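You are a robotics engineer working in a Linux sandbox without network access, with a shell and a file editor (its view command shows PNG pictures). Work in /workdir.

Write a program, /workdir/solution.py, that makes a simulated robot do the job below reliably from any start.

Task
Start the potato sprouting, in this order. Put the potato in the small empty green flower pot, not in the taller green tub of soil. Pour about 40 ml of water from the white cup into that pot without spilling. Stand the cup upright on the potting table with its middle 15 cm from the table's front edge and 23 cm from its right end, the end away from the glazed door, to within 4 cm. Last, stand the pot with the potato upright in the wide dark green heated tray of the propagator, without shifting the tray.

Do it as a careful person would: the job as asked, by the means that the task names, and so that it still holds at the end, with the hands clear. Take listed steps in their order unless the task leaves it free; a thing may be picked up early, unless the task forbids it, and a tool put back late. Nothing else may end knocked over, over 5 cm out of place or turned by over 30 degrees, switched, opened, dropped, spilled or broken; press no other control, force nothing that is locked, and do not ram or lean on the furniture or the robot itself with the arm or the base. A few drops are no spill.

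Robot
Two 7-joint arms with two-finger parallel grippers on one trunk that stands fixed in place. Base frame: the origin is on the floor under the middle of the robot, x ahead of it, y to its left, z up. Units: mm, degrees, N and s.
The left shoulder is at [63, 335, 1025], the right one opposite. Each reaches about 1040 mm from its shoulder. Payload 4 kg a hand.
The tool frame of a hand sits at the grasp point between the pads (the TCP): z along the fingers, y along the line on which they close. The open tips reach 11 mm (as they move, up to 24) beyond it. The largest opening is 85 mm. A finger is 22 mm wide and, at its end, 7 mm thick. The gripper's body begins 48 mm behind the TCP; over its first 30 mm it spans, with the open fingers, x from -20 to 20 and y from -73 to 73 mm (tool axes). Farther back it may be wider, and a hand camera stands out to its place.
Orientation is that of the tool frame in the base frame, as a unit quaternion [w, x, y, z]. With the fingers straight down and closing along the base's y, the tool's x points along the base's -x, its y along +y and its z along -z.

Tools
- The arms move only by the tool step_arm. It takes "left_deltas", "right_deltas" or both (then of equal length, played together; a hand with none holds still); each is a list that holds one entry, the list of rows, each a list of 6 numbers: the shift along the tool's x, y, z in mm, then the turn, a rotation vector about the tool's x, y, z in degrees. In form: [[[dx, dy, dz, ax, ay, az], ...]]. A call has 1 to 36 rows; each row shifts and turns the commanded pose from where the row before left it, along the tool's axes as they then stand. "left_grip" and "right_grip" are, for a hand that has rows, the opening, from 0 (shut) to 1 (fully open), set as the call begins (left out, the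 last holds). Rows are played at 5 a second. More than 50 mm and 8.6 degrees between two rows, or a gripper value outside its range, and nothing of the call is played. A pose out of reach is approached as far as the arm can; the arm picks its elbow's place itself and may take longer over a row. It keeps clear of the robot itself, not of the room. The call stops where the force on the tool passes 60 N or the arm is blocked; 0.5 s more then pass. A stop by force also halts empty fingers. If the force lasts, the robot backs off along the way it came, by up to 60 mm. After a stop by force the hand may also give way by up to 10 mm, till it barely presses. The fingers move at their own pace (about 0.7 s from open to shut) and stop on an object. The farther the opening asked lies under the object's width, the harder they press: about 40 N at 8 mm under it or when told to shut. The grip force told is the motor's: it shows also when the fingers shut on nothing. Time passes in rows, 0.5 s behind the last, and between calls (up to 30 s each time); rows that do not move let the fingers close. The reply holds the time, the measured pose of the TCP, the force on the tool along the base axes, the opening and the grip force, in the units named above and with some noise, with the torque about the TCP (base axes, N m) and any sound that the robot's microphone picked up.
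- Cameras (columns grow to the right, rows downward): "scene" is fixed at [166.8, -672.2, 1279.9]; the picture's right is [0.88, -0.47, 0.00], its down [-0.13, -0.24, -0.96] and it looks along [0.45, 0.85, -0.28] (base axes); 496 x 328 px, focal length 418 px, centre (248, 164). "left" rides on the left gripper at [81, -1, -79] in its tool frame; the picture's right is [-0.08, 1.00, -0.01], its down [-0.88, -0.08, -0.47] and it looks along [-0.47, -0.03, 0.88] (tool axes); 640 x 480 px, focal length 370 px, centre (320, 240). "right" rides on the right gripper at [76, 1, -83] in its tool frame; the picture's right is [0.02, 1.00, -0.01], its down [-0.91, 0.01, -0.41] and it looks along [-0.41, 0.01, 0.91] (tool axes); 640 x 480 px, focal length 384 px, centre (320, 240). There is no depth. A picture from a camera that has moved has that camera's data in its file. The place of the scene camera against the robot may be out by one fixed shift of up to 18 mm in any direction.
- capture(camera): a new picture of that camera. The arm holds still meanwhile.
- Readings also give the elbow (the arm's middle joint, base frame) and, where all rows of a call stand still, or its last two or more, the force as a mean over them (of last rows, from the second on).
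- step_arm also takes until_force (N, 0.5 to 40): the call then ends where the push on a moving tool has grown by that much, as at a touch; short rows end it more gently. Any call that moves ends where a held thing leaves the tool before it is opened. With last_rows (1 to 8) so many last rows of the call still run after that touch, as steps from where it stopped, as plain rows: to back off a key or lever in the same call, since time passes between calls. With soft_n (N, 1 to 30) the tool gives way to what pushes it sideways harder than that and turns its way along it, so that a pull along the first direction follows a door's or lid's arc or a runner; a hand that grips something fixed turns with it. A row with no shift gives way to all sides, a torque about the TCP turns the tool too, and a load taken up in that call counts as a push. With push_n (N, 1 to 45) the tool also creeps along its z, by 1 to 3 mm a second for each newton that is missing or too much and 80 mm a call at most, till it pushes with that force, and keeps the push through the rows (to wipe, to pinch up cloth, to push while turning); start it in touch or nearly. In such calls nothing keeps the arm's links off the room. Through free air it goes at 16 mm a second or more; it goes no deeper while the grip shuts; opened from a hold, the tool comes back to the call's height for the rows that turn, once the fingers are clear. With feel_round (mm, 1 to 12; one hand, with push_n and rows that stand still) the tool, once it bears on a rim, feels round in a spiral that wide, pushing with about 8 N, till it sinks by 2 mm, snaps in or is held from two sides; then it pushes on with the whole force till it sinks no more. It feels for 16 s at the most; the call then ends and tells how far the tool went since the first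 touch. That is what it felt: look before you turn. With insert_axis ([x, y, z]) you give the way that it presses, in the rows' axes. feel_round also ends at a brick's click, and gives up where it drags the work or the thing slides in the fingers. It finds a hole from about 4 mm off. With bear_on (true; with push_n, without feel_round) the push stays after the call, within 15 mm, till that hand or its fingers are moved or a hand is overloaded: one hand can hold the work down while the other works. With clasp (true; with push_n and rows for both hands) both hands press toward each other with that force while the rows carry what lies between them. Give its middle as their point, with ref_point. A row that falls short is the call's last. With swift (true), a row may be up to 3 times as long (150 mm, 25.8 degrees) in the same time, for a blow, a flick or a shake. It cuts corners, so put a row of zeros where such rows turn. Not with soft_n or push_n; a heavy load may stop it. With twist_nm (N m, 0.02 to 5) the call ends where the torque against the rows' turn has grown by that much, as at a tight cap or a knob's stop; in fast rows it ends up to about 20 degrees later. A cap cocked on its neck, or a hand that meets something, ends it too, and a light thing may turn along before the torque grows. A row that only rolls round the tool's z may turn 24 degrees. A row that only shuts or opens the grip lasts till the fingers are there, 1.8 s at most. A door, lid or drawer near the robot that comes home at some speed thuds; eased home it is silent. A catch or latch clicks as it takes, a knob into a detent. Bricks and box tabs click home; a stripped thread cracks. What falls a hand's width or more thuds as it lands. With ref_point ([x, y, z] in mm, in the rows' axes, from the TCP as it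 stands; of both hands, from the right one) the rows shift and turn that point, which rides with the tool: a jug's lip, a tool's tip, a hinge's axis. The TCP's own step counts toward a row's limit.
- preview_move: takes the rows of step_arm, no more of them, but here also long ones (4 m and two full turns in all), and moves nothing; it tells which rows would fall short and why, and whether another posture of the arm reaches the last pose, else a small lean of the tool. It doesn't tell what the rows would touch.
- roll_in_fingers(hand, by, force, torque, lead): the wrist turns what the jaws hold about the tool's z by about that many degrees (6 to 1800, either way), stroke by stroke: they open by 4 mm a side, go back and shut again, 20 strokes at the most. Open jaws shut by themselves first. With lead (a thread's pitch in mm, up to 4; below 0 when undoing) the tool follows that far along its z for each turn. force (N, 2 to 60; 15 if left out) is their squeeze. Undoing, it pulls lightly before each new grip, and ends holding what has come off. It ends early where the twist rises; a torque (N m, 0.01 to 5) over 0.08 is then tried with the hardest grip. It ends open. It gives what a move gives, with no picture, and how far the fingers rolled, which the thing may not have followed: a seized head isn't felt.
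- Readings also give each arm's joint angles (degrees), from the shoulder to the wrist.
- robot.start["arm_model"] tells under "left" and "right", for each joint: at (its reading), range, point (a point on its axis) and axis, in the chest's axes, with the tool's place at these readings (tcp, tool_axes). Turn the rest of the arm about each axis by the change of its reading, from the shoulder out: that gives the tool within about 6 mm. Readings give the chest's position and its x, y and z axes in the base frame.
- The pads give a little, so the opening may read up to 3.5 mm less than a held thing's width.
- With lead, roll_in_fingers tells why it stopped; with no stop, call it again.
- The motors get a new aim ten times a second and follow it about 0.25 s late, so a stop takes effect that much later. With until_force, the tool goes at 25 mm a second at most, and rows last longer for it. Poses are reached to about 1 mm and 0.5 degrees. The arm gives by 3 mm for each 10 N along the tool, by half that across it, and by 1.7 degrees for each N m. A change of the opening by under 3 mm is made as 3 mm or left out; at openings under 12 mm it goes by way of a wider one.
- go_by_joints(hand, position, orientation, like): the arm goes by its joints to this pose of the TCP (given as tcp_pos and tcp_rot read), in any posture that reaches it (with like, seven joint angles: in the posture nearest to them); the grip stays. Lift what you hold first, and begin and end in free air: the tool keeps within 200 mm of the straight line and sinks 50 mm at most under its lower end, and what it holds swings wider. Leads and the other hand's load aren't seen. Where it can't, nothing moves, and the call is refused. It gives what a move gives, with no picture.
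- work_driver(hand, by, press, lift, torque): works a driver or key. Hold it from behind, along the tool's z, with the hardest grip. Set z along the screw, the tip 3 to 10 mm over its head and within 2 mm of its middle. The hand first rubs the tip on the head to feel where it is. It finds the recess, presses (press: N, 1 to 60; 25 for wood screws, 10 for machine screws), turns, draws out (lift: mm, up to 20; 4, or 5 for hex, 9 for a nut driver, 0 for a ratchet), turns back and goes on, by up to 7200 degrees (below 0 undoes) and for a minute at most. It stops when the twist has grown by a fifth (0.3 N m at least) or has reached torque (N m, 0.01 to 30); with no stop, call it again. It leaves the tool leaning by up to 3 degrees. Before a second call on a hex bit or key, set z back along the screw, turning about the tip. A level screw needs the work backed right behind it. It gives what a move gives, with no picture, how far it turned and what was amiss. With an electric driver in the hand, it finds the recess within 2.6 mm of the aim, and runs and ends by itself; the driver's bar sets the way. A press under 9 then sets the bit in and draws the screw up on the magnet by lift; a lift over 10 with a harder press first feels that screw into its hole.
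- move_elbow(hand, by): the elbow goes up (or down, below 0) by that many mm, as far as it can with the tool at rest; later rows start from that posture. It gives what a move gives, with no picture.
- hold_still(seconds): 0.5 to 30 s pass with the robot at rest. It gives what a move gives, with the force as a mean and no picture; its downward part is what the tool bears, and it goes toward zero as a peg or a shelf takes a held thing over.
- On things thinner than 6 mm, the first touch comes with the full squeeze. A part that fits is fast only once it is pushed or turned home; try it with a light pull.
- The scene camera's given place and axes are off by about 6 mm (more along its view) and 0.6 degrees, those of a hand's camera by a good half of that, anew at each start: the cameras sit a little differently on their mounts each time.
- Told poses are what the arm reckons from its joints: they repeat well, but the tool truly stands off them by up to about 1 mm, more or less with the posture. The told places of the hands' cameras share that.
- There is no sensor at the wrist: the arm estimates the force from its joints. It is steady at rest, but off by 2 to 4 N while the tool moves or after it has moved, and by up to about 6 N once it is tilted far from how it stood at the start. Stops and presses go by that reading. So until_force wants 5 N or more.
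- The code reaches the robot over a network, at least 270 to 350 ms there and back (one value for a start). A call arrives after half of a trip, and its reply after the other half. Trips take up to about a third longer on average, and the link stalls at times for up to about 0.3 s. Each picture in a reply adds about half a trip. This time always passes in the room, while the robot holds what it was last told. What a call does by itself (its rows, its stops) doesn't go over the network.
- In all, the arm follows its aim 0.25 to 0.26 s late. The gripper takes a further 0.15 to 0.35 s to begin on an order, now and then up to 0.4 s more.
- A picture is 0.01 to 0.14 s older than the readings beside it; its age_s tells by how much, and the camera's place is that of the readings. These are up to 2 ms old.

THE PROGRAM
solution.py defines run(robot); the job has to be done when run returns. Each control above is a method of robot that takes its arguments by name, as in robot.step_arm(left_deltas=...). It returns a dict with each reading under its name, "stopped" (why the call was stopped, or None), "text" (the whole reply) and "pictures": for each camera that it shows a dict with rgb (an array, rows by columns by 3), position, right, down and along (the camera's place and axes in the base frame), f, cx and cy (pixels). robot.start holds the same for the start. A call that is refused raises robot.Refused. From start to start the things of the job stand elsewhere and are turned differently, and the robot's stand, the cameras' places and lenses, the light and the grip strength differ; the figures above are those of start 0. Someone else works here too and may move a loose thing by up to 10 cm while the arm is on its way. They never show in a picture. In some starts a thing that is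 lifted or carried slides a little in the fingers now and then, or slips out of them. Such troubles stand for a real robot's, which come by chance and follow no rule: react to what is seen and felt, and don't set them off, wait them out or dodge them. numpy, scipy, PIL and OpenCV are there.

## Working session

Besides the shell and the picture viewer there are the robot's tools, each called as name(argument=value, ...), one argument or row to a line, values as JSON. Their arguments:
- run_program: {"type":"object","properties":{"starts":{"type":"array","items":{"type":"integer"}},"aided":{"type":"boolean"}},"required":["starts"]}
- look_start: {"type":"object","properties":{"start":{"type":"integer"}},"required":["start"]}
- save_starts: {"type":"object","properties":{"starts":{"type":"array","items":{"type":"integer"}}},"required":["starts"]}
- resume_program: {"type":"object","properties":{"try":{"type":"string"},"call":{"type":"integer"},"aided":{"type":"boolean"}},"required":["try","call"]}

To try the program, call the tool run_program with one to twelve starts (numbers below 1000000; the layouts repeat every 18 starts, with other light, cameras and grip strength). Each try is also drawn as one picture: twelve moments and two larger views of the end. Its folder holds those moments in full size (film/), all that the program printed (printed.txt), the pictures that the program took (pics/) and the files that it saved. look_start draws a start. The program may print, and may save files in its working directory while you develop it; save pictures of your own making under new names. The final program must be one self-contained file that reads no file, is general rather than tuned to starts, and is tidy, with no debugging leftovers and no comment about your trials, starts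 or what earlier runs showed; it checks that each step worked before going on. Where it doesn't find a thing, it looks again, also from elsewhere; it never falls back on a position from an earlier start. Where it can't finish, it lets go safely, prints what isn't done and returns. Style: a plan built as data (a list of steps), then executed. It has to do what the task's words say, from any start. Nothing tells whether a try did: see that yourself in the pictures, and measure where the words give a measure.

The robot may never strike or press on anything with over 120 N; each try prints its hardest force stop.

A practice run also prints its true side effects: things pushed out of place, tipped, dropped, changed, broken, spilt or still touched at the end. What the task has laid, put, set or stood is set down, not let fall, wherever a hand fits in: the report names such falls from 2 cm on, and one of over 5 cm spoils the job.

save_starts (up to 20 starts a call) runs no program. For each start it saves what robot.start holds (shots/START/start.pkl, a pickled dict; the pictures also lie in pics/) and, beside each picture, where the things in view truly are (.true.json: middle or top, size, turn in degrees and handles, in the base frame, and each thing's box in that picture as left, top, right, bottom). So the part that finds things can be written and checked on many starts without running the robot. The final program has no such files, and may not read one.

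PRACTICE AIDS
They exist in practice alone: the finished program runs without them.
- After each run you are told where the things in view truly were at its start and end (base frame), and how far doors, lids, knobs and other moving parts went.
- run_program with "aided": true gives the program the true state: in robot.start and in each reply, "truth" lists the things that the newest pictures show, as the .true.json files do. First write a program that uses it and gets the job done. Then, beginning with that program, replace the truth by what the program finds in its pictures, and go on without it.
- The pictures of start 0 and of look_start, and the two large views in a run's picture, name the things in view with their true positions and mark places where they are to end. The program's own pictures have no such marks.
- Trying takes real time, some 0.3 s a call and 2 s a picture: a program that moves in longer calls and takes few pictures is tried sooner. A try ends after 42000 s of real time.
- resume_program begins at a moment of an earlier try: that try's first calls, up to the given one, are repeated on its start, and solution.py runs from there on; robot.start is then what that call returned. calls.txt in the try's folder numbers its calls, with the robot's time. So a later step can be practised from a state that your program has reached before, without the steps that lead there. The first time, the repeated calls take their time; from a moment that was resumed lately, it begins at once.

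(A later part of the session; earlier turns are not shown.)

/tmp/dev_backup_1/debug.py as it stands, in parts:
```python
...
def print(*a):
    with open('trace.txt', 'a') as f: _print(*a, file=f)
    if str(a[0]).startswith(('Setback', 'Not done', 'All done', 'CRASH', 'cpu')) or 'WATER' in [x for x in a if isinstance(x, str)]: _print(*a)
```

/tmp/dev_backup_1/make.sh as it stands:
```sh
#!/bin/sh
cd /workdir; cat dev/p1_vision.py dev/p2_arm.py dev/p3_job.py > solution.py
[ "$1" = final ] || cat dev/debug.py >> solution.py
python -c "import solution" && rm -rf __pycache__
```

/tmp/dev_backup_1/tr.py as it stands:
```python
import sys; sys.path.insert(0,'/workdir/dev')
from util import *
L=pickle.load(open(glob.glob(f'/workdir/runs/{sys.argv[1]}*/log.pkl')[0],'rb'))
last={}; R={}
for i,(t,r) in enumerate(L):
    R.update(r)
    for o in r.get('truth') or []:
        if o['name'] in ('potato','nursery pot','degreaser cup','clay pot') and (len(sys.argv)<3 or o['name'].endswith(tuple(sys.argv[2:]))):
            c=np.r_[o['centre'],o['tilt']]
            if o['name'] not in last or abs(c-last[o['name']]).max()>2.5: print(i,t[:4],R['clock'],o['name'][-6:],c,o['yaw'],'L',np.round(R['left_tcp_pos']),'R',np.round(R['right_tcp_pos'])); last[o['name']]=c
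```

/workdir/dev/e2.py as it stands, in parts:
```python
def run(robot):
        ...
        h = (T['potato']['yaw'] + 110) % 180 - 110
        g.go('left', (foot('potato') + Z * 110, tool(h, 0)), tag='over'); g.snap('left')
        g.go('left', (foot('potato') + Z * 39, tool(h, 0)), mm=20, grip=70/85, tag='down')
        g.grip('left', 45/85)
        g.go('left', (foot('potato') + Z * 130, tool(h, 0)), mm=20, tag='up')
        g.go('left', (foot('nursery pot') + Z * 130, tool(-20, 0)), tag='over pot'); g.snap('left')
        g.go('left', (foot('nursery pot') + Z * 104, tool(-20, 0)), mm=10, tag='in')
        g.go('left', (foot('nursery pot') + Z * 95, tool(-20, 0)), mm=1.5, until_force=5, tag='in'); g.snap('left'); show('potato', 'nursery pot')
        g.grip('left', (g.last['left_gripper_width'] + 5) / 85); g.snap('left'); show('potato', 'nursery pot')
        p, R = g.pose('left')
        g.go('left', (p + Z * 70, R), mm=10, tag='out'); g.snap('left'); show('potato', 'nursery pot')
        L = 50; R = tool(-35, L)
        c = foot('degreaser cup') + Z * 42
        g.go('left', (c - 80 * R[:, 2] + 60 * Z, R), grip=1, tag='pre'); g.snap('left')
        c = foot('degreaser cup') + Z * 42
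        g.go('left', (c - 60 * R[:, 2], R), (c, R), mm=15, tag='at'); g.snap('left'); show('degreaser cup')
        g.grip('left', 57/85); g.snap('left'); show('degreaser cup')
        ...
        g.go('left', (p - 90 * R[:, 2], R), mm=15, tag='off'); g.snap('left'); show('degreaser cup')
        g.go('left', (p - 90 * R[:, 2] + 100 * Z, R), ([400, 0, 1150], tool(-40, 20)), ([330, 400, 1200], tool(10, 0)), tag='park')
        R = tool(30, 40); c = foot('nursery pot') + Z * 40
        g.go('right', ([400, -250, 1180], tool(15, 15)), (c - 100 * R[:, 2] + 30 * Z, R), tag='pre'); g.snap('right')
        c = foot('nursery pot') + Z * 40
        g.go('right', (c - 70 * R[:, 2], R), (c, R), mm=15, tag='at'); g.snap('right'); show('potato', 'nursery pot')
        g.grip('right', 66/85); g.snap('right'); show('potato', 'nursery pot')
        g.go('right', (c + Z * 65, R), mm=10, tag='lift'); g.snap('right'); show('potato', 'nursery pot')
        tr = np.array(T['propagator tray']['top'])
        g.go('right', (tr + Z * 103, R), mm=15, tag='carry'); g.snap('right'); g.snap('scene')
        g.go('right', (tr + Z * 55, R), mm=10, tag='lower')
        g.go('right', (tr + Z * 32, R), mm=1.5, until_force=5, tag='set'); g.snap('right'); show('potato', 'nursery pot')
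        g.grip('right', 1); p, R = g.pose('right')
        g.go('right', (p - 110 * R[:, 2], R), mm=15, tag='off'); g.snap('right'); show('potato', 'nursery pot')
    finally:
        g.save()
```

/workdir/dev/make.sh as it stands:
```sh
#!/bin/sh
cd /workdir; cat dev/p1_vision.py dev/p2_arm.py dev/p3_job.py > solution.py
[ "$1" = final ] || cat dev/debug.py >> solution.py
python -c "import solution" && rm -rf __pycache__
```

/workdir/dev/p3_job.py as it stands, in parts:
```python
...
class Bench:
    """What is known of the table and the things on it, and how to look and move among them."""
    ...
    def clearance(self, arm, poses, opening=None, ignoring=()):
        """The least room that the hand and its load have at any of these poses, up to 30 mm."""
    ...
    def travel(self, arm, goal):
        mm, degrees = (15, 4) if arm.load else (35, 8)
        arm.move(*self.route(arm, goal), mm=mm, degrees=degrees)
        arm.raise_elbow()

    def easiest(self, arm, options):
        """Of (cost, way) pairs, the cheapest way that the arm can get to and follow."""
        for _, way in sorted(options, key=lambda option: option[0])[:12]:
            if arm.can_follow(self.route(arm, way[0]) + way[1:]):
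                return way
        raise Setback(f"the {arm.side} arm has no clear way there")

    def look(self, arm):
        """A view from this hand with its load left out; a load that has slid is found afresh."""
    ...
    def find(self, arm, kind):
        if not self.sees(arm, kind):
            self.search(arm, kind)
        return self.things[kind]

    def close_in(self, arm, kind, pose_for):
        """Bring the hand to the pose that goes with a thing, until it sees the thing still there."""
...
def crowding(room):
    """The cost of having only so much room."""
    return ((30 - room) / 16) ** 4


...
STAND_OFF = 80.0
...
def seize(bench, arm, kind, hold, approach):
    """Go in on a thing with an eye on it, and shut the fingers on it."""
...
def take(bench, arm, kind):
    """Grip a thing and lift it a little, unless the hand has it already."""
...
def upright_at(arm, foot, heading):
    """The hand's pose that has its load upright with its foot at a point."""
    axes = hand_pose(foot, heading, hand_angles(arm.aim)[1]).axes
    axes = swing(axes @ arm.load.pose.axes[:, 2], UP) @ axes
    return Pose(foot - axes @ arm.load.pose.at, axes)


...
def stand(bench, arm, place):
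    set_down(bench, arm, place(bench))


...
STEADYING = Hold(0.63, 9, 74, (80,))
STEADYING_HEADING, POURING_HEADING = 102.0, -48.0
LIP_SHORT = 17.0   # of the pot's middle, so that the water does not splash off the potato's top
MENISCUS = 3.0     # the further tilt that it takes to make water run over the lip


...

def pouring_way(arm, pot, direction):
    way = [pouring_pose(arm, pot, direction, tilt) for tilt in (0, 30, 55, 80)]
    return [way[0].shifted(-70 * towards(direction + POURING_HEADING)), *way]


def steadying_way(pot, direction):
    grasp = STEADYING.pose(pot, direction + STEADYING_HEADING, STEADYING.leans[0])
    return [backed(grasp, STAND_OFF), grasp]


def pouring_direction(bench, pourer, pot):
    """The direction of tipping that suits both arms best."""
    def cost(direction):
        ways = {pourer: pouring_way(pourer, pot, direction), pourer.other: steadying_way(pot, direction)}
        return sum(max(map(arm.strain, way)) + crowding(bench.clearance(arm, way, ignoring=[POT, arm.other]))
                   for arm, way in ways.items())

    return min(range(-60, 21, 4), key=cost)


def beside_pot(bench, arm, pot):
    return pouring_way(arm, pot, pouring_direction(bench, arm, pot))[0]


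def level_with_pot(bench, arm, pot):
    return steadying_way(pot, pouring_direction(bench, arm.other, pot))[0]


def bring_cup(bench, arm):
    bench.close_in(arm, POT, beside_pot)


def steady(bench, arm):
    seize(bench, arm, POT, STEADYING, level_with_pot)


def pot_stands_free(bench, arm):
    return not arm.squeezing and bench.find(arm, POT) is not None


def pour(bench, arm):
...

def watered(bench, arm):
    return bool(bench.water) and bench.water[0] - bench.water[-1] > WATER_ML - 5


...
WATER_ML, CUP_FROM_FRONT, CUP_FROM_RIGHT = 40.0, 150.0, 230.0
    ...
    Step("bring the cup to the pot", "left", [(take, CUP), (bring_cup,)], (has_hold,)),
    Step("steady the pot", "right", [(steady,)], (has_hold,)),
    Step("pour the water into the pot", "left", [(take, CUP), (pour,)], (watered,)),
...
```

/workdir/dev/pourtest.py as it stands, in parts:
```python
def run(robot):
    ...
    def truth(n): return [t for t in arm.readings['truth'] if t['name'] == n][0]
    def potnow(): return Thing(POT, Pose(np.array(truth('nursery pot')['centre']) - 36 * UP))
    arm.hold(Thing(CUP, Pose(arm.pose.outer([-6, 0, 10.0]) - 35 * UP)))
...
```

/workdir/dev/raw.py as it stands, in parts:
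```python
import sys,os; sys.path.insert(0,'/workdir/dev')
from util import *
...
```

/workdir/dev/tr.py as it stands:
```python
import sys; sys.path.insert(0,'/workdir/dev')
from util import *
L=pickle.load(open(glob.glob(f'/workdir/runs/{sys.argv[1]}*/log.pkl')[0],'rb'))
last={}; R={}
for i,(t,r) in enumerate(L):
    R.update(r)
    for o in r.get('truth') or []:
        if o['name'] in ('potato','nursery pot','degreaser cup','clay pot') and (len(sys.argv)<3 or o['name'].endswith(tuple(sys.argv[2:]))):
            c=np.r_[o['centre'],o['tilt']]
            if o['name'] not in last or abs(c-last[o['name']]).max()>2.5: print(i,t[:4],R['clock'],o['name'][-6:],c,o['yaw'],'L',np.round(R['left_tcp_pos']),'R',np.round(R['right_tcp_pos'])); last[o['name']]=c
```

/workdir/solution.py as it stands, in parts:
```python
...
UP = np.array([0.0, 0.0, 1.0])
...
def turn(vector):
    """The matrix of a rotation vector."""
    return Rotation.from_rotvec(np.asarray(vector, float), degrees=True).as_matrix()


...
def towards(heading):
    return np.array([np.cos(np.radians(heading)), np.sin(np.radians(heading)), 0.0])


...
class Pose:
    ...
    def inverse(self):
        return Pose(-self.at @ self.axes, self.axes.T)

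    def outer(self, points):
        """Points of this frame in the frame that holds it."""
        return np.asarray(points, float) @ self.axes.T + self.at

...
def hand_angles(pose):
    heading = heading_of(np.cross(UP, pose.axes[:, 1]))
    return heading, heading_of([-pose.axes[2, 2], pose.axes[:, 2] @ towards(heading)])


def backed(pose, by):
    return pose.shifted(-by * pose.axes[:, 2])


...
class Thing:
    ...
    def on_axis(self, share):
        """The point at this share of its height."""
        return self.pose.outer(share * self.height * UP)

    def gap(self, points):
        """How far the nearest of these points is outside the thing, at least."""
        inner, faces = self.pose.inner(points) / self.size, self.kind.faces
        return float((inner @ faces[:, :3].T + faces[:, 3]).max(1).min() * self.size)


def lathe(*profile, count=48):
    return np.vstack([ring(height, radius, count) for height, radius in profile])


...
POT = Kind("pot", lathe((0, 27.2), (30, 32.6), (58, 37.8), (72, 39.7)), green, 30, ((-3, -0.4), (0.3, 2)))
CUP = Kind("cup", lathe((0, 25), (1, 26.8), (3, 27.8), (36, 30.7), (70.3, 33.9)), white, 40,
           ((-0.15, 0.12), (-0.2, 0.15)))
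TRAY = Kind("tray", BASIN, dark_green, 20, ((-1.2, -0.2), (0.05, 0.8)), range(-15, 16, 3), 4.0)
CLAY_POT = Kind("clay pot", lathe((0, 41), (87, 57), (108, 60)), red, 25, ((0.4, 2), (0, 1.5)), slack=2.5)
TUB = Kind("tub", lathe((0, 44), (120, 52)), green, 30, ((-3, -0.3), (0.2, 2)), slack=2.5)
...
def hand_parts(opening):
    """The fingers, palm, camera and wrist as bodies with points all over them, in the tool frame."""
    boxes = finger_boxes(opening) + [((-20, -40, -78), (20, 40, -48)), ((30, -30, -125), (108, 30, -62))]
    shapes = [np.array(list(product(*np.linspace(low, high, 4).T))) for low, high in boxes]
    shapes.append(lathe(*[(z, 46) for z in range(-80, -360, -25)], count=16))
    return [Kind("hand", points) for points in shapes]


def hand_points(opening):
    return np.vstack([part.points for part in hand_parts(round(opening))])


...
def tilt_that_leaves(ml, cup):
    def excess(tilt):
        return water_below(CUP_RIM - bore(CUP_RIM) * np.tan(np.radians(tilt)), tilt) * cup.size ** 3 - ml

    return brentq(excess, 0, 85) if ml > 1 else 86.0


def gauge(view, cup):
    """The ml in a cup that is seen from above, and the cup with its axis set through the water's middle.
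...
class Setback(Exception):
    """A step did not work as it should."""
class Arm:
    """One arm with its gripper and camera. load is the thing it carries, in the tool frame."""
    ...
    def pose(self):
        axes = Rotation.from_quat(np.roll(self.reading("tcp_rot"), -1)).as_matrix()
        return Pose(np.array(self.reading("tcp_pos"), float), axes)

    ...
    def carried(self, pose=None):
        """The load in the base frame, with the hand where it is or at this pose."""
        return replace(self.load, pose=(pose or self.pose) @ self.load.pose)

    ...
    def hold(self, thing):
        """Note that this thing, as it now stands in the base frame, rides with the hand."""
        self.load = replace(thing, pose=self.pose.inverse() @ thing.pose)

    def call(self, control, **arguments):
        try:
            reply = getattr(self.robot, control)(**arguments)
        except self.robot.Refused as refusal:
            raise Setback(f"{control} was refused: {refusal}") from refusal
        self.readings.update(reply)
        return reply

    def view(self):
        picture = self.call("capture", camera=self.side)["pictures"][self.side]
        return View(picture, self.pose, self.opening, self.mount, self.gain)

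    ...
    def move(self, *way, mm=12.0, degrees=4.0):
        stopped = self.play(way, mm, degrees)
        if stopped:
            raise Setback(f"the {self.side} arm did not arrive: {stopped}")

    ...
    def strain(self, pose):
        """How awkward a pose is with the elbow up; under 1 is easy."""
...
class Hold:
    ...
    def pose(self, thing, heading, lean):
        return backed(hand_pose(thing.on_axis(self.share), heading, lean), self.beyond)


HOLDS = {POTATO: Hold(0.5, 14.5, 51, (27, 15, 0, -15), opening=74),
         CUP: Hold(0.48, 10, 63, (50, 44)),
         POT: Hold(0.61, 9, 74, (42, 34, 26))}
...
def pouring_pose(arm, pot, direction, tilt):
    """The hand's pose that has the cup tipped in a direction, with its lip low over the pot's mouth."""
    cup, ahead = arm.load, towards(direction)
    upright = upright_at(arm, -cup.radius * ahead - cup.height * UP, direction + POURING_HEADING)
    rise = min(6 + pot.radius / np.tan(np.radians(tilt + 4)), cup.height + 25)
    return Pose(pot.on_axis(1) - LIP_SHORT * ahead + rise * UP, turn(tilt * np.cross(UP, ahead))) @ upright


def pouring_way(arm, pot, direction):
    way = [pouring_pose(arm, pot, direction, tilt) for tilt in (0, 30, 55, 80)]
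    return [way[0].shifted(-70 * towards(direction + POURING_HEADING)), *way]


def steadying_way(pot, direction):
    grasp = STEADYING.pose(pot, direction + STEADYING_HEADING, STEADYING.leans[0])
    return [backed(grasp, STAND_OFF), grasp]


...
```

```bash
cd /workdir; cat > /tmp/c.py <<'E'
import sys,time; sys.path.insert(0,'/workdir'); sys.dont_write_bytecode=True
import solution as S
from solution import *
import pickle
np.set_printoptions(suppress=True,precision=1,linewidth=170)
c=Thing(CUP,Pose(np.zeros(3)),0.997)
class R: start=pickle.load(open('/workdir/shots/0/start.pkl','rb'))
rd=dict(R.start); l,r=Arm(R,'left',rd),Arm(R,'right',rd); l.other,r.other=r,l; rd['left_gripper_width']=63
l.aim=HOLDS[CUP].pose(c,0,50); l.load=replace(c,pose=l.aim.inverse())
dense=l.load.pose.outer(lathe(*[(h,27.8+6.1*h/70.3) for h in np.linspace(0,70.3,20)]))
for at in ([419,107,900.],[485,70,900.],[520,30,900.]):
  pot=Thing(POT,Pose(np.array(at)))
  for H in (-20,-35,-48,-60,-75,-90):
    S.POURING_HEADING=H
    P=[pouring_pose(l,pot,0,t) for t in (0,15,30,45,60,72,80)]
    g=steadying_way(pot,0)[1]; parts=[Thing(k,g) for k in hand_parts(72)]
    print(H,'strain',np.array([l.strain(p) for p in pouring_way(l,pot,0)[:1]+P]),'hand-pot',np.array([pot.gap(p.outer(hand_points(63))) for p in P[3:]]),'hands',min(t.gap(p.outer(hand_points(63))) for t in parts for p in P).__round__(),'cup-rhand',min(t.gap(p.outer(dense)) for t in parts for p in P).__round__(),'cup-pot',round(min(pot.gap(p.outer(dense)) for p in P),1))
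E
python /tmp/c.py
```

```text
-20 strain [6.2 3.5 0.4 0.1 0.  0.1 0.3 0.5] hand-pot [21.5 16.2 15.9 15.8] hands 7 cup-rhand 18 cup-pot 7.5
-35 strain [9.9 5.  0.7 0.1 0.  0.1 0.3 0.5] hand-pot [15.9 10.7 12.3 13. ] hands 15 cup-rhand 18 cup-pot 7.5
-48 strain [8.  4.2 0.6 0.1 0.  0.1 0.3 0.5] hand-pot [12.3  6.4  9.8  8.3] hands 19 cup-rhand 18 cup-pot 7.5
-60 strain [4.  2.5 0.4 0.1 0.1 0.2 0.4 0.7] hand-pot [9.2 3.4 6.  4.4] hands 16 cup-rhand 18 cup-pot 7.5
-75 strain [1.1 0.8 0.3 0.2 0.3 0.5 0.8 1. ] hand-pot [ 5.6  1.5 -5.  -4.6] hands 13 cup-rhand 18 cup-pot 7.5
-90 strain [0.6 0.4 0.4 0.5 0.7 1.1 1.5 2. ] hand-pot [  3.2  -3.6 -10.9 -17.8] hands 10 cup-rhand 18 cup-pot 7.5
-20 strain [2.9 0.9 0.1 0.  0.  0.1 0.4 0.9] hand-pot [21.5 16.2 15.9 15.8] hands 7 cup-rhand 18 cup-pot 7.5
-35 strain [4.7 1.4 0.1 0.  0.  0.1 0.4 0.7] hand-pot [15.9 10.7 12.3 13. ] hands 15 cup-rhand 18 cup-pot 7.5
-48 strain [3.4 1.1 0.1 0.  0.  0.1 0.4 0.8] hand-pot [12.3  6.4  9.8  8.3] hands 19 cup-rhand 18 cup-pot 7.5
-60 strain [1.4 0.5 0.1 0.  0.1 0.2 0.6 0.9] hand-pot [9.2 3.4 6.  4.4] hands 16 cup-rhand 18 cup-pot 7.5
-75 strain [0.3 0.2 0.1 0.2 0.3 0.5 0.9 1.3] hand-pot [ 5.6  1.5 -5.  -4.6] hands 13 cup-rhand 18 cup-pot 7.5
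-90 strain [0.4 0.2 0.3 0.5 0.7 1.2 1.9 2.4] hand-pot [  3.2  -3.6 -10.9 -17.8] hands 10 cup-rhand 18 cup-pot 7.5
-20 strain [1.  0.2 0.  0.  0.  0.2 0.7 1.5] hand-pot [21.5 16.2 15.9 15.8] hands 7 cup-rhand 18 cup-pot 7.5
-35 strain [2.  0.4 0.  0.  0.  0.1 0.5 1. ] hand-pot [15.9 10.7 12.3 13. ] hands 15 cup-rhand 18 cup-pot 7.5
-48 strain [1.5 0.3 0.  0.  0.  0.2 0.5 0.9] hand-pot [12.3  6.4  9.8  8.3] hands 19 cup-rhand 18 cup-pot 7.5
-60 strain [0.6 0.1 0.  0.  0.1 0.2 0.6 1. ] hand-pot [9.2 3.4 6.  4.4] hands 16 cup-rhand 18 cup-pot 7.5
-75 strain [0.2 0.1 0.1 0.1 0.2 0.5 1.  1.5] hand-pot [ 5.6  1.5 -5.  -4.6] hands 13 cup-rhand 18 cup-pot 7.5
-90 strain [0.3 0.2 0.3 0.4 0.7 1.3 1.9 2.5] hand-pot [  3.2  -3.6 -10.9 -17.8] hands 10 cup-rhand 18 cup-pot 7.5
```

```bash
cd /workdir; python - <<'E'
s=open('dev/p3_job.py').read()
a=s.index('def pouring_way(arm, pot, direction):'); b=s.index('def watered(bench, arm):')
new='''def pouring_way(arm, pot, direction):
    """From holding the cup upright beside the pot, where the camera sees into both, to tipping it far."""
    aside = upright_at(arm, pot.on_axis(1) + 25 * UP + 95 * towards(direction + 120), direction - 75)
    return [aside] + [pouring_pose(arm, pot, direction, tilt) for tilt in (READY_TILT, 35, 55, 80)]


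def steadying_way(pot, direction):
    grasp = STEADYING.pose(pot, direction + STEADYING_HEADING, STEADYING.leans[0])
    return [backed(grasp, STAND_OFF), grasp]


def pouring_directions(bench, pourer, pot):
    """The directions of tipping, each after its cost to both arms, with the cheapest first."""
    def cost(direction):
        ways = {pourer: pouring_way(pourer, pot, direction), pourer.other: steadying_way(pot, direction)}
        return sum(max(map(arm.strain, way)) + crowding(bench.clearance(arm, way, ignoring=[POT, arm.other]))
                   for arm, way in ways.items())

    return sorted((cost(direction), direction) for direction in range(-40, 21, 4))


def beside_pot(bench, arm, pot):
    return pouring_way(arm, pot, pouring_directions(bench, arm, pot)[0][1])[0]


def level_with_pot(bench, arm, pot):
    directions = pouring_directions(bench, arm.other, pot)
    return bench.easiest(arm, [(cost, steadying_way(pot, to)) for cost, to in directions if cost < CRAMPED])[0]


def before_tray(bench):
    return bench.things[TRAY].pose.outer([-245, 0, 0])


def bring_cup(bench, arm):
    bench.close_in(arm, POT, beside_pot)


def make_room(bench, arm):
    """Move the pot into the open if it stands where the two hands cannot both get at it."""
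    if arm.load or pouring_directions(bench, arm.other, bench.things[POT])[0][0] >= CRAMPED:
        take(bench, arm, POT)
        stand(bench, arm, before_tray)


def steady(bench, arm):
    seize(bench, arm, POT, STEADYING, level_with_pot)


def pot_stands_free(bench, arm):
    return not arm.squeezing and bench.find(arm, POT) is not None


def pour(bench, arm):
    """Tip the cup until it can keep no more than should stay in it; gauge it before and after."""
    pot, direction = bench.things[POT], hand_angles(arm.other.aim)[0] - STEADYING_HEADING

    def tip(first, last, rows):
        shares = (1 - np.cos(np.linspace(0, np.pi, rows + 1))) / 2
        arm.move(*[pouring_pose(arm, pot, direction, first + share * (last - first)) for share in shares],
                 mm=20, degrees=8)

    def read_gauge():
        arm.move(pouring_way(arm, pot, direction)[0], mm=10)
        bench.look(arm)
        ml, cup = gauge(arm.view(), arm.carried())
        arm.hold(cup)
        return ml

    bench.travel(arm, pouring_way(arm, pot, direction)[0])
    ml = read_gauge()
    if not ml:
        raise Setback("no water is to be seen in the cup")
    bench.water.append(ml)
    if not arm.other.squeezing:
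        raise Setback("the pot is no longer held")
    if not watered(bench, arm):
        brink = tilt_that_leaves(ml, arm.load) - 5
        steepest = tilt_that_leaves(bench.water[0] - WATER_ML, arm.load) + MENISCUS
        arm.move(pouring_pose(arm, pot, direction, READY_TILT), mm=10)
        tip(READY_TILT, brink, 18)
        tip(brink, steepest, int(steepest - brink))
        arm.call("hold_still", seconds=1.0)
        tip(steepest, READY_TILT, 18)
        bench.water.append(read_gauge())


'''
s=s[:a]+new+s[b:]
s=s.replace('''MENISCUS = 3.0     # the further tilt that it takes to make water run over the lip
''','''READY_TILT = 15.0  # with which the cup comes to the pot and leaves it
MENISCUS = 3.0     # the further tilt that it takes to make water run over the lip
CRAMPED = 8.0      # the cost from which a place is no good for pouring
''')
s=s.replace('[(steady,)]','[(make_room,), (steady,)]')
open('dev/p3_job.py','w').write(s)
E
sh dev/make.sh final
cat > /tmp/a.py <<'E'
import sys,time; sys.path.insert(0,'/workdir'); sys.dont_write_bytecode=True
from solution import *
import pickle,json,glob
c=Thing(CUP,Pose(np.zeros(3)),0.997)
for s in range(18):
    T={}
    for f in glob.glob(f'/workdir/shots/{s}/pics/*.true.json'):
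        j=json.load(open(f))
        for t in (j if isinstance(j,list) else j.get('things',[])): T[t['name']]=t
    if s==0:
        class R: start=pickle.load(open('/workdir/shots/0/start.pkl','rb'))
        rd=dict(R.start); l,r=Arm(R,'left',rd),Arm(R,'right',rd); l.other,r.other=r,l; rd['left_gripper_width']=63
        l.aim=HOLDS[CUP].pose(c,0,50); l.load=replace(c,pose=l.aim.inverse())
    b=Bench([l,r]); P=lambda n:np.r_[(T[n].get('centre') or T[n].get('top'))[:2],900.]
    yaw=(T['propagator tray']['yaw']+45)%90-45
    b.things={POT:Thing(POT,Pose(P('nursery pot'))),TRAY:Thing(TRAY,Pose(P('propagator tray'),turn(yaw*UP))),CLAY_POT:Thing(CLAY_POT,Pose(P('clay pot')))}
    for at in (P('nursery pot'),before_tray(b)):
        pot=Thing(POT,Pose(at)); cost,d=pouring_directions(b,l,pot)[0]
        w,v=pouring_way(l,pot,d),steadying_way(pot,d)
        print(s,round(cost,1),d,'L',np.round([l.strain(p) for p in w],1),round(b.clearance(l,w,ignoring=[POT,r])),'R',np.round([r.strain(p) for p in v],1),round(b.clearance(r,v,ignoring=[POT,l])),end=' | ')
    print([round(pouring_directions(b,l,Thing(POT,Pose(P('nursery pot')+70*towards(h))))[0][0]) for h in range(0,360,45)])
E
python /tmp/a.py
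```

```text
0 1.5 4 L [0.2 0.1 0.  0.1 0.6] 30 R [0.9 0.6] 29 | 0 1.8 4 L [0.2 0.  0.  0.1 0.6] 22 R [1.  0.7] 21 | [23, 12, 1, 1, 1, 1, 2, 22]
1 1.2 4 L [0.5 0.3 0.  0.1 0.5] 30 R [0.7 0.5] 30 | 1 2.0 8 L [0.6 0.2 0.  0.  0.4] 25 R [1.  0.7] 18 | [21, 8, 1, 1, 1, 1, 1, 20]
2 1.6 4 L [0.4 0.2 0.  0.1 0.6] 27 R [0.8 0.5] 19 | 2 1.6 4 L [0.4 0.1 0.  0.  0.5] 19 R [0.9 0.6] 24 | [22, 16, 1, 1, 1, 1, 2, 23]
3 2.1 0 L [0.2 0.  0.  0.1 1.1] 26 R [0.7 0.5] 19 | 3 2.1 0 L [0.2 0.  0.  0.1 1. ] 19 R [0.8 0.5] 24 | [23, 14, 2, 1, 1, 1, 4, 24]
4 1.6 0 L [0.2 0.  0.  0.1 0.8] 30 R [0.8 0.6] 30 | 4 2.1 0 L [0.1 0.  0.  0.1 0.8] 22 R [1.1 0.7] 21 | [21, 5, 2, 1, 1, 1, 2, 17]
5 6.1 4 L [0.3 0.1 0.  0.1 0.7] 10 R [0.8 0.5] 10 | 5 1.7 4 L [0.3 0.1 0.  0.1 0.6] 19 R [0.8 0.5] 24 | [25, 20, 2, 1, 1, 1, 5, 22]
6 1.9 -4 L [0.2 0.  0.  0.1 1. ] 19 R [0.6 0.4] 25 | 6 1.8 0 L [0.2 0.  0.  0.1 0.6] 25 R [0.9 0.6] 18 | [21, 11, 2, 1, 1, 1, 4, 22]
7 1.4 -4 L [0.4 0.2 0.  0.1 0.7] 20 R [0.5 0.3] 24 | 7 1.5 0 L [0.5 0.2 0.  0.1 0.5] 25 R [0.7 0.5] 18 | [20, 11, 1, 1, 2, 1, 5, 20]
8 1.3 0 L [0.7 0.6 0.1 0.1 0.5] 22 R [0.5 0.3] 30 | 8 2.5 4 L [1.  0.5 0.1 0.  0.4] 15 R [0.7 0.5] 26 | [21, 8, 1, 2, 2, 2, 2, 22]
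9 2.9 -8 L [0.2 0.  0.  0.2 1.6] 16 R [0.6 0.4] 21 | 9 2.0 -4 L [0.1 0.  0.  0.1 0.9] 19 R [0.8 0.5] 24 | [22, 21, 2, 1, 1, 1, 11, 21]
10 1.5 4 L [0.4 0.2 0.  0.1 0.6] 21 R [0.7 0.5] 24 | 10 1.8 8 L [0.5 0.2 0.  0.  0.4] 25 R [1.  0.7] 18 | [22, 19, 2, 1, 1, 1, 2, 23]
11 3.3 -4 L [0.3 0.1 0.  0.1 0.9] 12 R [0.5 0.4] 21 | 11 1.6 0 L [0.3 0.1 0.  0.1 0.6] 19 R [0.8 0.5] 24 | [22, 20, 2, 1, 1, 1, 8, 21]
12 1.8 -8 L [0.3 0.1 0.  0.1 0.9] 18 R [0.5 0.3] 27 | 12 1.4 -4 L [0.3 0.1 0.  0.1 0.6] 22 R [0.6 0.4] 21 | [20, 10, 1, 1, 1, 1, 6, 18]
13 1.8 0 L [0.2 0.  0.  0.1 1.1] 23 R [0.7 0.4] 26 | 13 2.0 4 L [0.2 0.  0.  0.1 0.7] 25 R [1.  0.7] 18 | [23, 15, 2, 1, 1, 1, 3, 21]
14 1.7 4 L [0.2 0.1 0.  0.1 0.8] 20 R [0.8 0.5] 23 | 14 1.9 8 L [0.3 0.1 0.  0.  0.5] 25 R [1.1 0.7] 18 | [25, 18, 2, 1, 1, 1, 2, 22]
15 1.2 4 L [0.5 0.3 0.  0.1 0.5] 30 R [0.7 0.5] 30 | 15 1.6 4 L [0.4 0.1 0.  0.1 0.5] 19 R [0.9 0.6] 24 | [21, 5, 1, 1, 1, 1, 1, 20]
16 4.6 0 L [0.2 0.1 0.  0.1 0.6] 21 R [0.8 0.5] 9 | 16 1.7 0 L [0.2 0.1 0.  0.1 0.5] 25 R [0.9 0.6] 18 | [22, 18, 2, 1, 1, 1, 6, 22]
17 2.7 4 L [0.3 0.1 0.  0.1 0.6] 19 R [0.9 0.6] 14 | 17 1.6 4 L [0.3 0.1 0.  0.1 0.5] 22 R [0.9 0.6] 21 | [24, 19, 2, 1, 1, 1, 2, 24]
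```

```bash
cd /workdir; sh dev/make.sh
```

```text
(no output)
```

run_program(
  starts=[8,5,9],
  aided=true,
)

```text
start 8: the program ran to its end; ended at 220 s after 107 calls; force stops 0; side effects: none; picture: runs/034_start8/film.png
truly, at the start (base frame, mm): potato middle [375.0, 259.0, 914.0], turned 101.0 degrees; nursery pot middle [419.0, 107.0, 926.0], turned 138.0 degrees; degreaser cup middle [461.0, -68.0, 926.0], turned 59.0 degrees; potting table top top [431.0, 68.0, 891.0], turned -87.0 degrees; propagator tray top [671.0, 78.0, 894.0], turned -87.0 degrees; grow light switch middle [633.0, -53.0, 1233.0], turned to -14.0 degrees (shut -14.0, open 14.0); propagator heat dial middle [545.0, 173.0, 916.0], turned to 0.0 degrees (shut 0.0, open 180.0); clay pot middle [450.0, 438.0, 944.0], turned -93.0 degrees; heated propagator middle [681.0, 79.0, 1068.0], turned -87.0 degrees; tub of potting soil middle [672.0, 471.0, 951.0], turned -128.0 degrees; key safe door middle [744.0, 459.0, 1293.0], turned to 0.0 degrees (shut 0.0, open 110.0)
truly, at the end (base frame, mm): nursery pot middle [669.0, 79.0, 930.0], turned 139.0 degrees; degreaser cup middle [502.0, -197.0, 926.0], turned 29.0 degrees; potting table top top [431.0, 68.0, 891.0], turned -87.0 degrees; propagator tray top [671.0, 78.0, 894.0], turned -87.0 degrees; clay pot middle [450.0, 438.0, 944.0], turned -93.0 degrees; tub of potting soil middle [672.0, 471.0, 951.0], turned -128.0 degrees; propagator heat dial middle [545.0, 173.0, 916.0], turned to 0.0 degrees (shut 0.0, open 180.0); garden rag middle [687.0, -297.0, 892.0], its own corners [[596.0, -259.0, 891.0], [596.0, -260.0, 893.0], [774.0, -256.0, 893.0], [774.0, -254.0, 891.0]], 57% lying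 open; heated propagator middle [681.0, 79.0, 1068.0], turned -87.0 degrees
truly, parts that move: grow light switch turns from -14 (shut) to 14 (open) degrees: -14 at the start, -14 to -14 on the way, -14 at the end; propagator heat dial turns from 0 (shut) to 180 (open) degrees: 0 at the start, 0 to 0 on the way, 0 at the end; key safe door turns from 0 (shut) to 110 (open) degrees: 0 at the start, 0 to 0 on the way, 0 at the end
cpu 8 #107 t220 water [55.2, 18.9] z [889.1]

start 5: the program ran to its end; ended at 223 s after 119 calls; force stops 0; side effects: none; picture: runs/034_start5/film.png
truly, at the start (base frame, mm): potato middle [432.0, 265.0, 927.0], turned 0.0 degrees; nursery pot middle [497.0, 87.0, 939.0], turned 154.0 degrees; degreaser cup middle [494.0, -44.0, 938.0], turned -88.0 degrees; potting table top top [489.0, 76.0, 903.0], turned -88.0 degrees; propagator tray top [729.0, 85.0, 907.0], turned -88.0 degrees; grow light switch middle [691.0, -47.0, 1245.0], turned to -14.0 degrees (shut -14.0, open 14.0); propagator heat dial middle [604.0, 180.0, 929.0], turned to 0.0 degrees (shut 0.0, open 180.0); clay pot middle [514.0, 446.0, 957.0], turned -146.0 degrees; heated propagator middle [739.0, 85.0, 1081.0], turned -88.0 degrees
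truly, at the end (base frame, mm): nursery pot middle [727.0, 83.0, 943.0], turned 139.0 degrees; degreaser cup middle [556.0, -192.0, 938.0], turned -133.0 degrees; potting table top top [489.0, 76.0, 903.0], turned -88.0 degrees; propagator tray top [729.0, 85.0, 907.0], turned -88.0 degrees; clay pot middle [514.0, 446.0, 957.0], turned -146.0 degrees; key safe door middle [804.0, 465.0, 1306.0], turned to 0.0 degrees (shut 0.0, open 110.0); tub of potting soil middle [730.0, 469.0, 963.0], turned -91.0 degrees; propagator heat dial middle [604.0, 180.0, 929.0], turned to 0.0 degrees (shut 0.0, open 180.0); garden rag middle [743.0, -290.0, 905.0], its own corners [[652.0, -253.0, 904.0], [653.0, -254.0, 906.0], [830.0, -250.0, 906.0], [831.0, -248.0, 904.0]], 57% lying open; heated propagator middle [739.0, 85.0, 1081.0], turned -88.0 degrees
truly, parts that move: grow light switch turns from -14 (shut) to 14 (open) degrees: -14 at the start, -14 to -14 on the way, -14 at the end; propagator heat dial turns from 0 (shut) to 180 (open) degrees: 0 at the start, 0 to 0 on the way, 0 at the end; key safe door turns from 0 (shut) to 110 (open) degrees: 0 at the start, 0 to 0 on the way, 0 at the end
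Setback: the potato is not in front of the fingers.
cpu 10 #119 t223 water [64.2, 28.0] z [900.1]

start 9: the program ran to its end; ended at 218 s after 107 calls; force stops 0; side effects: none; picture: runs/034_start9/film.png
truly, at the start (base frame, mm): potato middle [489.0, 250.0, 920.0], turned -111.0 degrees; nursery pot middle [512.0, 35.0, 932.0], turned 41.0 degrees; degreaser cup middle [496.0, -144.0, 931.0], turned 49.0 degrees; potting table top top [499.0, -9.0, 896.0], turned -96.0 degrees; propagator tray top [737.0, -34.0, 900.0], turned -96.0 degrees; grow light switch middle [681.0, -158.0, 1238.0], turned to -14.0 degrees (shut -14.0, open 14.0); propagator heat dial middle [627.0, 79.0, 922.0], turned to 0.0 degrees (shut 0.0, open 180.0); clay pot middle [573.0, 375.0, 950.0], turned -126.0 degrees
truly, at the end (base frame, mm): nursery pot middle [733.0, -33.0, 936.0], turned 28.0 degrees; degreaser cup middle [530.0, -284.0, 931.0], turned 34.0 degrees; potting table top top [499.0, -9.0, 896.0], turned -96.0 degrees; propagator tray top [737.0, -34.0, 900.0], turned -96.0 degrees; clay pot middle [573.0, 375.0, 950.0], turned -126.0 degrees; grow light switch middle [681.0, -158.0, 1238.0], turned to -14.0 degrees (shut -14.0, open 14.0); garden rag middle [698.0, -407.0, 898.0], its own corners [[613.0, -356.0, 897.0], [614.0, -358.0, 899.0], [790.0, -379.0, 899.0], [791.0, -377.0, 897.0]], 57% lying open; heated propagator plug middle [874.0, -350.0, 1076.0], turned -96.0 degrees; chervil drawer middle [764.0, -738.0, 1241.0], slid to 0.0 (shut 0.0, open 115.0); tub of potting soil middle [806.0, 331.0, 956.0], turned -118.0 degrees; cress drawer middle [764.0, -738.0, 1169.0], slid to 0.0 (shut 0.0, open 115.0); poppy drawer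 middle [764.0, -738.0, 1313.0], slid to 0.0 (shut 0.0, open 115.0)
truly, parts that move: grow light switch turns from -14 (shut) to 14 (open) degrees: -14 at the start, -14 to -14 on the way, -14 at the end; propagator heat dial turns from 0 (shut) to 180 (open) degrees: 0 at the start, 0 to 0 on the way, 0 at the end; chervil drawer slides from 0 (shut) to 115 (open) mm: 0 at the start, 0 to 0 on the way, 0 at the end; cress drawer slides from 0 (shut) to 115 (open) mm: 0 at the start, 0 to 0 on the way, 0 at the end; poppy drawer slides from 0 (shut) to 115 (open) mm: 0 at the start, 0 to 0 on the way, 0 at the end
cpu 9 #107 t218 water [50.2, 6.3] z [901.4]
```

```bash
cd /workdir; sed -n '/Done: put the potato/,$p' runs/034_start8/trace.txt | cut -c1-170; for s in 5 9; do grep -E "water|preview|#[0-9]+ \[" runs/034_start$s/trace.txt | cut -c1-150; done; for s in 8 5 9; do python dev/tr.py 034_start$s "ry pot"; done
```

```text
Done: put the potato in the pot
#32 t65 == take
#35 t72 at left [394.0, -49.0, 981.0] [-15.0, 50.0] J [50, 22, -28, 121, 86, 50, -126] E 1417
#36 t72 see cup ([461.4, -67.6, 889.1], 1.012, 1.0, 71)
#38 t74 see cup ([461.7, -68.0, 889.1], 1.009, 0.99, 61)
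#40 t77 see cup ([462.4, -68.0, 889.1], 1.005, 1.0, 60)
#42 t80 see cup ([462.4, -67.8, 889.1], 1.001, 1.0, 56)
#44 t82 load [0.3, -0.0, 10.1] [43.8, 0.2, -36.9] 1.0 w 62.0 17.0
#44 t82 == bring_cup
#46 t94 at left [369.0, 197.0, 1028.0] [-75.0, 50.0] J [-85, 36, -92, 127, -18, 39, 85] E 1368
#47 t94 load [0.3, -0.0, 10.1] [43.8, 0.2, -36.9] 1.0 w 62.0 16.8
#47 t94 see pot ([419.4, 106.3, 889.1], 1.005, 1.0, 71)
Done: bring the cup to the pot
#47 t94 == make_room
#47 t94 == steady
#50 t102 at right [438.0, 21.0, 950.0] [102.0, 80.0] J [20, 52, 20, 107, -88, 97, 158] E 1283
#51 t102 see pot ([417.7, 107.3, 889.1], 1.012, 0.93, 30)
#53 t104 see pot ([417.8, 106.8, 889.1], 1.012, 0.96, 29)
#55 t107 see pot ([418.1, 106.3, 889.1], 1.012, 0.84, 18)
#57 t110 see pot ([417.2, 108.3, 889.1], 1.005, 0.81, 17)
Done: steady the pot
#57 t110 == take
#57 t110 == pour
#58 t111 at left [368.0, 198.0, 1028.0] [-75.0, 50.0] J [-86, 36, -93, 127, -18, 39, 85] E 1367
#59 t111 load [0.3, -0.0, 10.1] [43.8, 0.2, -36.9] 1.0 w 62.0 16.8
#60 t111 water 55.2 tilt 0.2 1.0
#67 t135 load [0.0, -0.5, 9.7] [44.3, 1.0, -36.3] 1.0 w 62.0 15.7
#68 t135 water 18.9 tilt 0.2 1.1
Done: pour the water into the pot
#68 t135 == draw_back
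#71 t141 see pot ([416.4, 109.1, 889.1], 1.012, 0.96, 28)
#72 t147 at right [470.0, -410.0, 1209.0] [0.0, 15.0] J [1, 4, 17, 74, -5, 87, 15] E 1444
Done: let go of the pot
#72 t147 == take
#72 t147 == stand
#74 t155 at left [497.0, -193.0, 950.0] [-45.0, 50.0] J [48, 33, -6, 103, -52, -10, 49] E 1377
#75 t155 load [0.2, -0.1, 10.0] [43.9, 0.3, -36.8] 1.0 w 62.0 15.2
   #77 ["stopped in row 13 (left hand): the force on the tool changed by as much as was asked; the commanded pose now lies on the row's line, as far along as the tool got
#77 t160 touch at -0.1
#79 t164 load [0.2, -0.1, 10.0] [43.9, 0.3, -36.8] 1.0 w 62.0 16.4
#82 t169 see cup ([502.5, -197.1, 889.1], 1.013, 0.99, 58)
#83 t175 at left [470.0, 410.0, 1209.0] [0.0, 15.0] J [120, -5, 131, 75, 1, 87, 12] E 1444
Done: stand the cup at its place
#83 t175 == take
#86 t183 at right [365.0, 79.0, 1000.0] [30.0, 42.0] J [56, 13, -13, 118, 65, 30, -91] E 1435
#87 t183 see pot ([416.5, 107.8, 889.1], 1.005, 1.0, 85)
#89 t186 see pot ([416.8, 108.1, 889.1], 1.003, 1.0, 63)
#91 t188 see pot ([417.0, 108.2, 889.1], 1.004, 0.98, 46)
#93 t191 see pot ([417.4, 108.4, 889.1], 0.995, 0.98, 44)
#95 t194 load [-4.9, 0.1, 16.6] [38.2, 0.1, -42.7] 0.98 w 72.4 15.6
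#95 t194 == stand
#97 t200 at right [663.0, 76.0, 965.0] [30.0, 42.0] J [23, 39, -21, 84, 48, 22, -43] E 1353
#98 t200 load [-4.9, 0.1, 16.6] [38.2, 0.1, -42.7] 0.98 w 72.4 15.2
   #100 ["stopped in row 12 (right hand): the force on the tool changed by as much as was asked; the commanded pose now lies on the row's line, as far along as the tool g
#100 t205 touch at 0.2
#102 t209 load [-4.9, 0.1, 16.6] [38.2, 0.1, -42.7] 0.98 w 72.4 15.5
#105 t214 see pot ([667.7, 78.6, 893.1], 1.009, 1.0, 42)
#107 t220 at right [470.0, -410.0, 1209.0] [0.0, 15.0] J [-40, 6, -30, 73, 0, 87, 10] E 1444
Done: stand the pot in the tray
cpu 8 #107 t220 water [55.2, 18.9] z [889.1]
#72 t122 water 64.2 tilt 0.2 1.2
#80 t144 water 28.0 tilt 0.1 0.8
Done: pour the water into the pot
   #89 ["stopped in row 13 (left hand): the force on the tool changed by as much as was asked; the commanded pose now lies on the row's line, as far a
   #112 ["stopped in row 12 (right hand): the force on the tool changed by as much as was asked; the commanded pose now lies on the row's line, as far
cpu 10 #119 t223 water [64.2, 28.0] z [900.1]
#60 t112 water 50.2 tilt 0.2 1.5
#68 t136 water 6.3 tilt 0.2 1.2
Done: pour the water into the pot
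   #77 ["stopped in row 12 (left hand): the force on the tool changed by as much as was asked; the commanded pose now lies on the row's line, as far a
   #100 ["stopped in row 14 (right hand): the force on the tool changed by as much as was asked; the commanded pose now lies on the row's line, as far
cpu 9 #107 t218 water [50.2, 6.3] z [901.4]
0 star 0.0 ry pot [419. 107. 926.   0.] 138.0 L [ 391.  243. 1174.] R [ 370.  -65. 1173.]
94 step 193.6 ry pot [418. 108. 946.   0.] 139.0 L [ 472.  410. 1209.] R [411. 105. 960.]
97 step 200.5 ry pot [669.  79. 951.   0.] 139.0 L [ 472.  410. 1209.] R [662.  75. 965.]
99 step 202.1 ry pot [669.  80. 943.   0.] 139.0 L [ 472.  410. 1209.] R [662.  77. 957.]
100 step 205.4 ry pot [669.  79. 930.   0.] 139.0 L [ 472.  410. 1209.] R [662.  76. 945.]
0 star 0.0 ry pot [497.  87. 939.   0.] 154.0 L [ 344.  152. 1186.] R [ 350. -139. 1186.]
39 step 68.1 ry pot [500.  87. 939.   0.] 154.0 L [496.  89. 996.] R [ 470. -410. 1220.]
106 step 197.7 ry pot [500.  88. 958.   0.] 154.0 L [ 472.  411. 1220.] R [495.  83. 970.]
109 step 204.2 ry pot [726.  83. 962.   0.] 139.0 L [ 472.  411. 1220.] R [720.  80. 974.]
111 step 205.8 ry pot [727.  83. 955.   0.] 139.0 L [ 472.  411. 1220.] R [720.  80. 967.]
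112 step 208.9 ry pot [727.  83. 943.   0.] 139.0 L [ 472.  411. 1220.] R [720.  80. 955.]
0 star 0.0 ry pot [512.  35. 932.   0.] 41.0 L [ 349.  140. 1179.] R [ 333. -175. 1179.]
94 step 191.9 ry pot [513.  34. 951.   0.] 43.0 L [ 469.  409. 1221.] R [508.  31. 971.]
97 step 198.8 ry pot [734. -33. 957.   0.] 28.0 L [ 469.  409. 1221.] R [727. -35. 978.]
99 step 200.4 ry pot [734. -33. 948.   0.] 28.0 L [ 469.  409. 1221.] R [727. -35. 968.]
100 step 204.0 ry pot [733. -33. 936.   0.] 28.0 L [ 469.  409. 1221.] R [727. -35. 956.]
```

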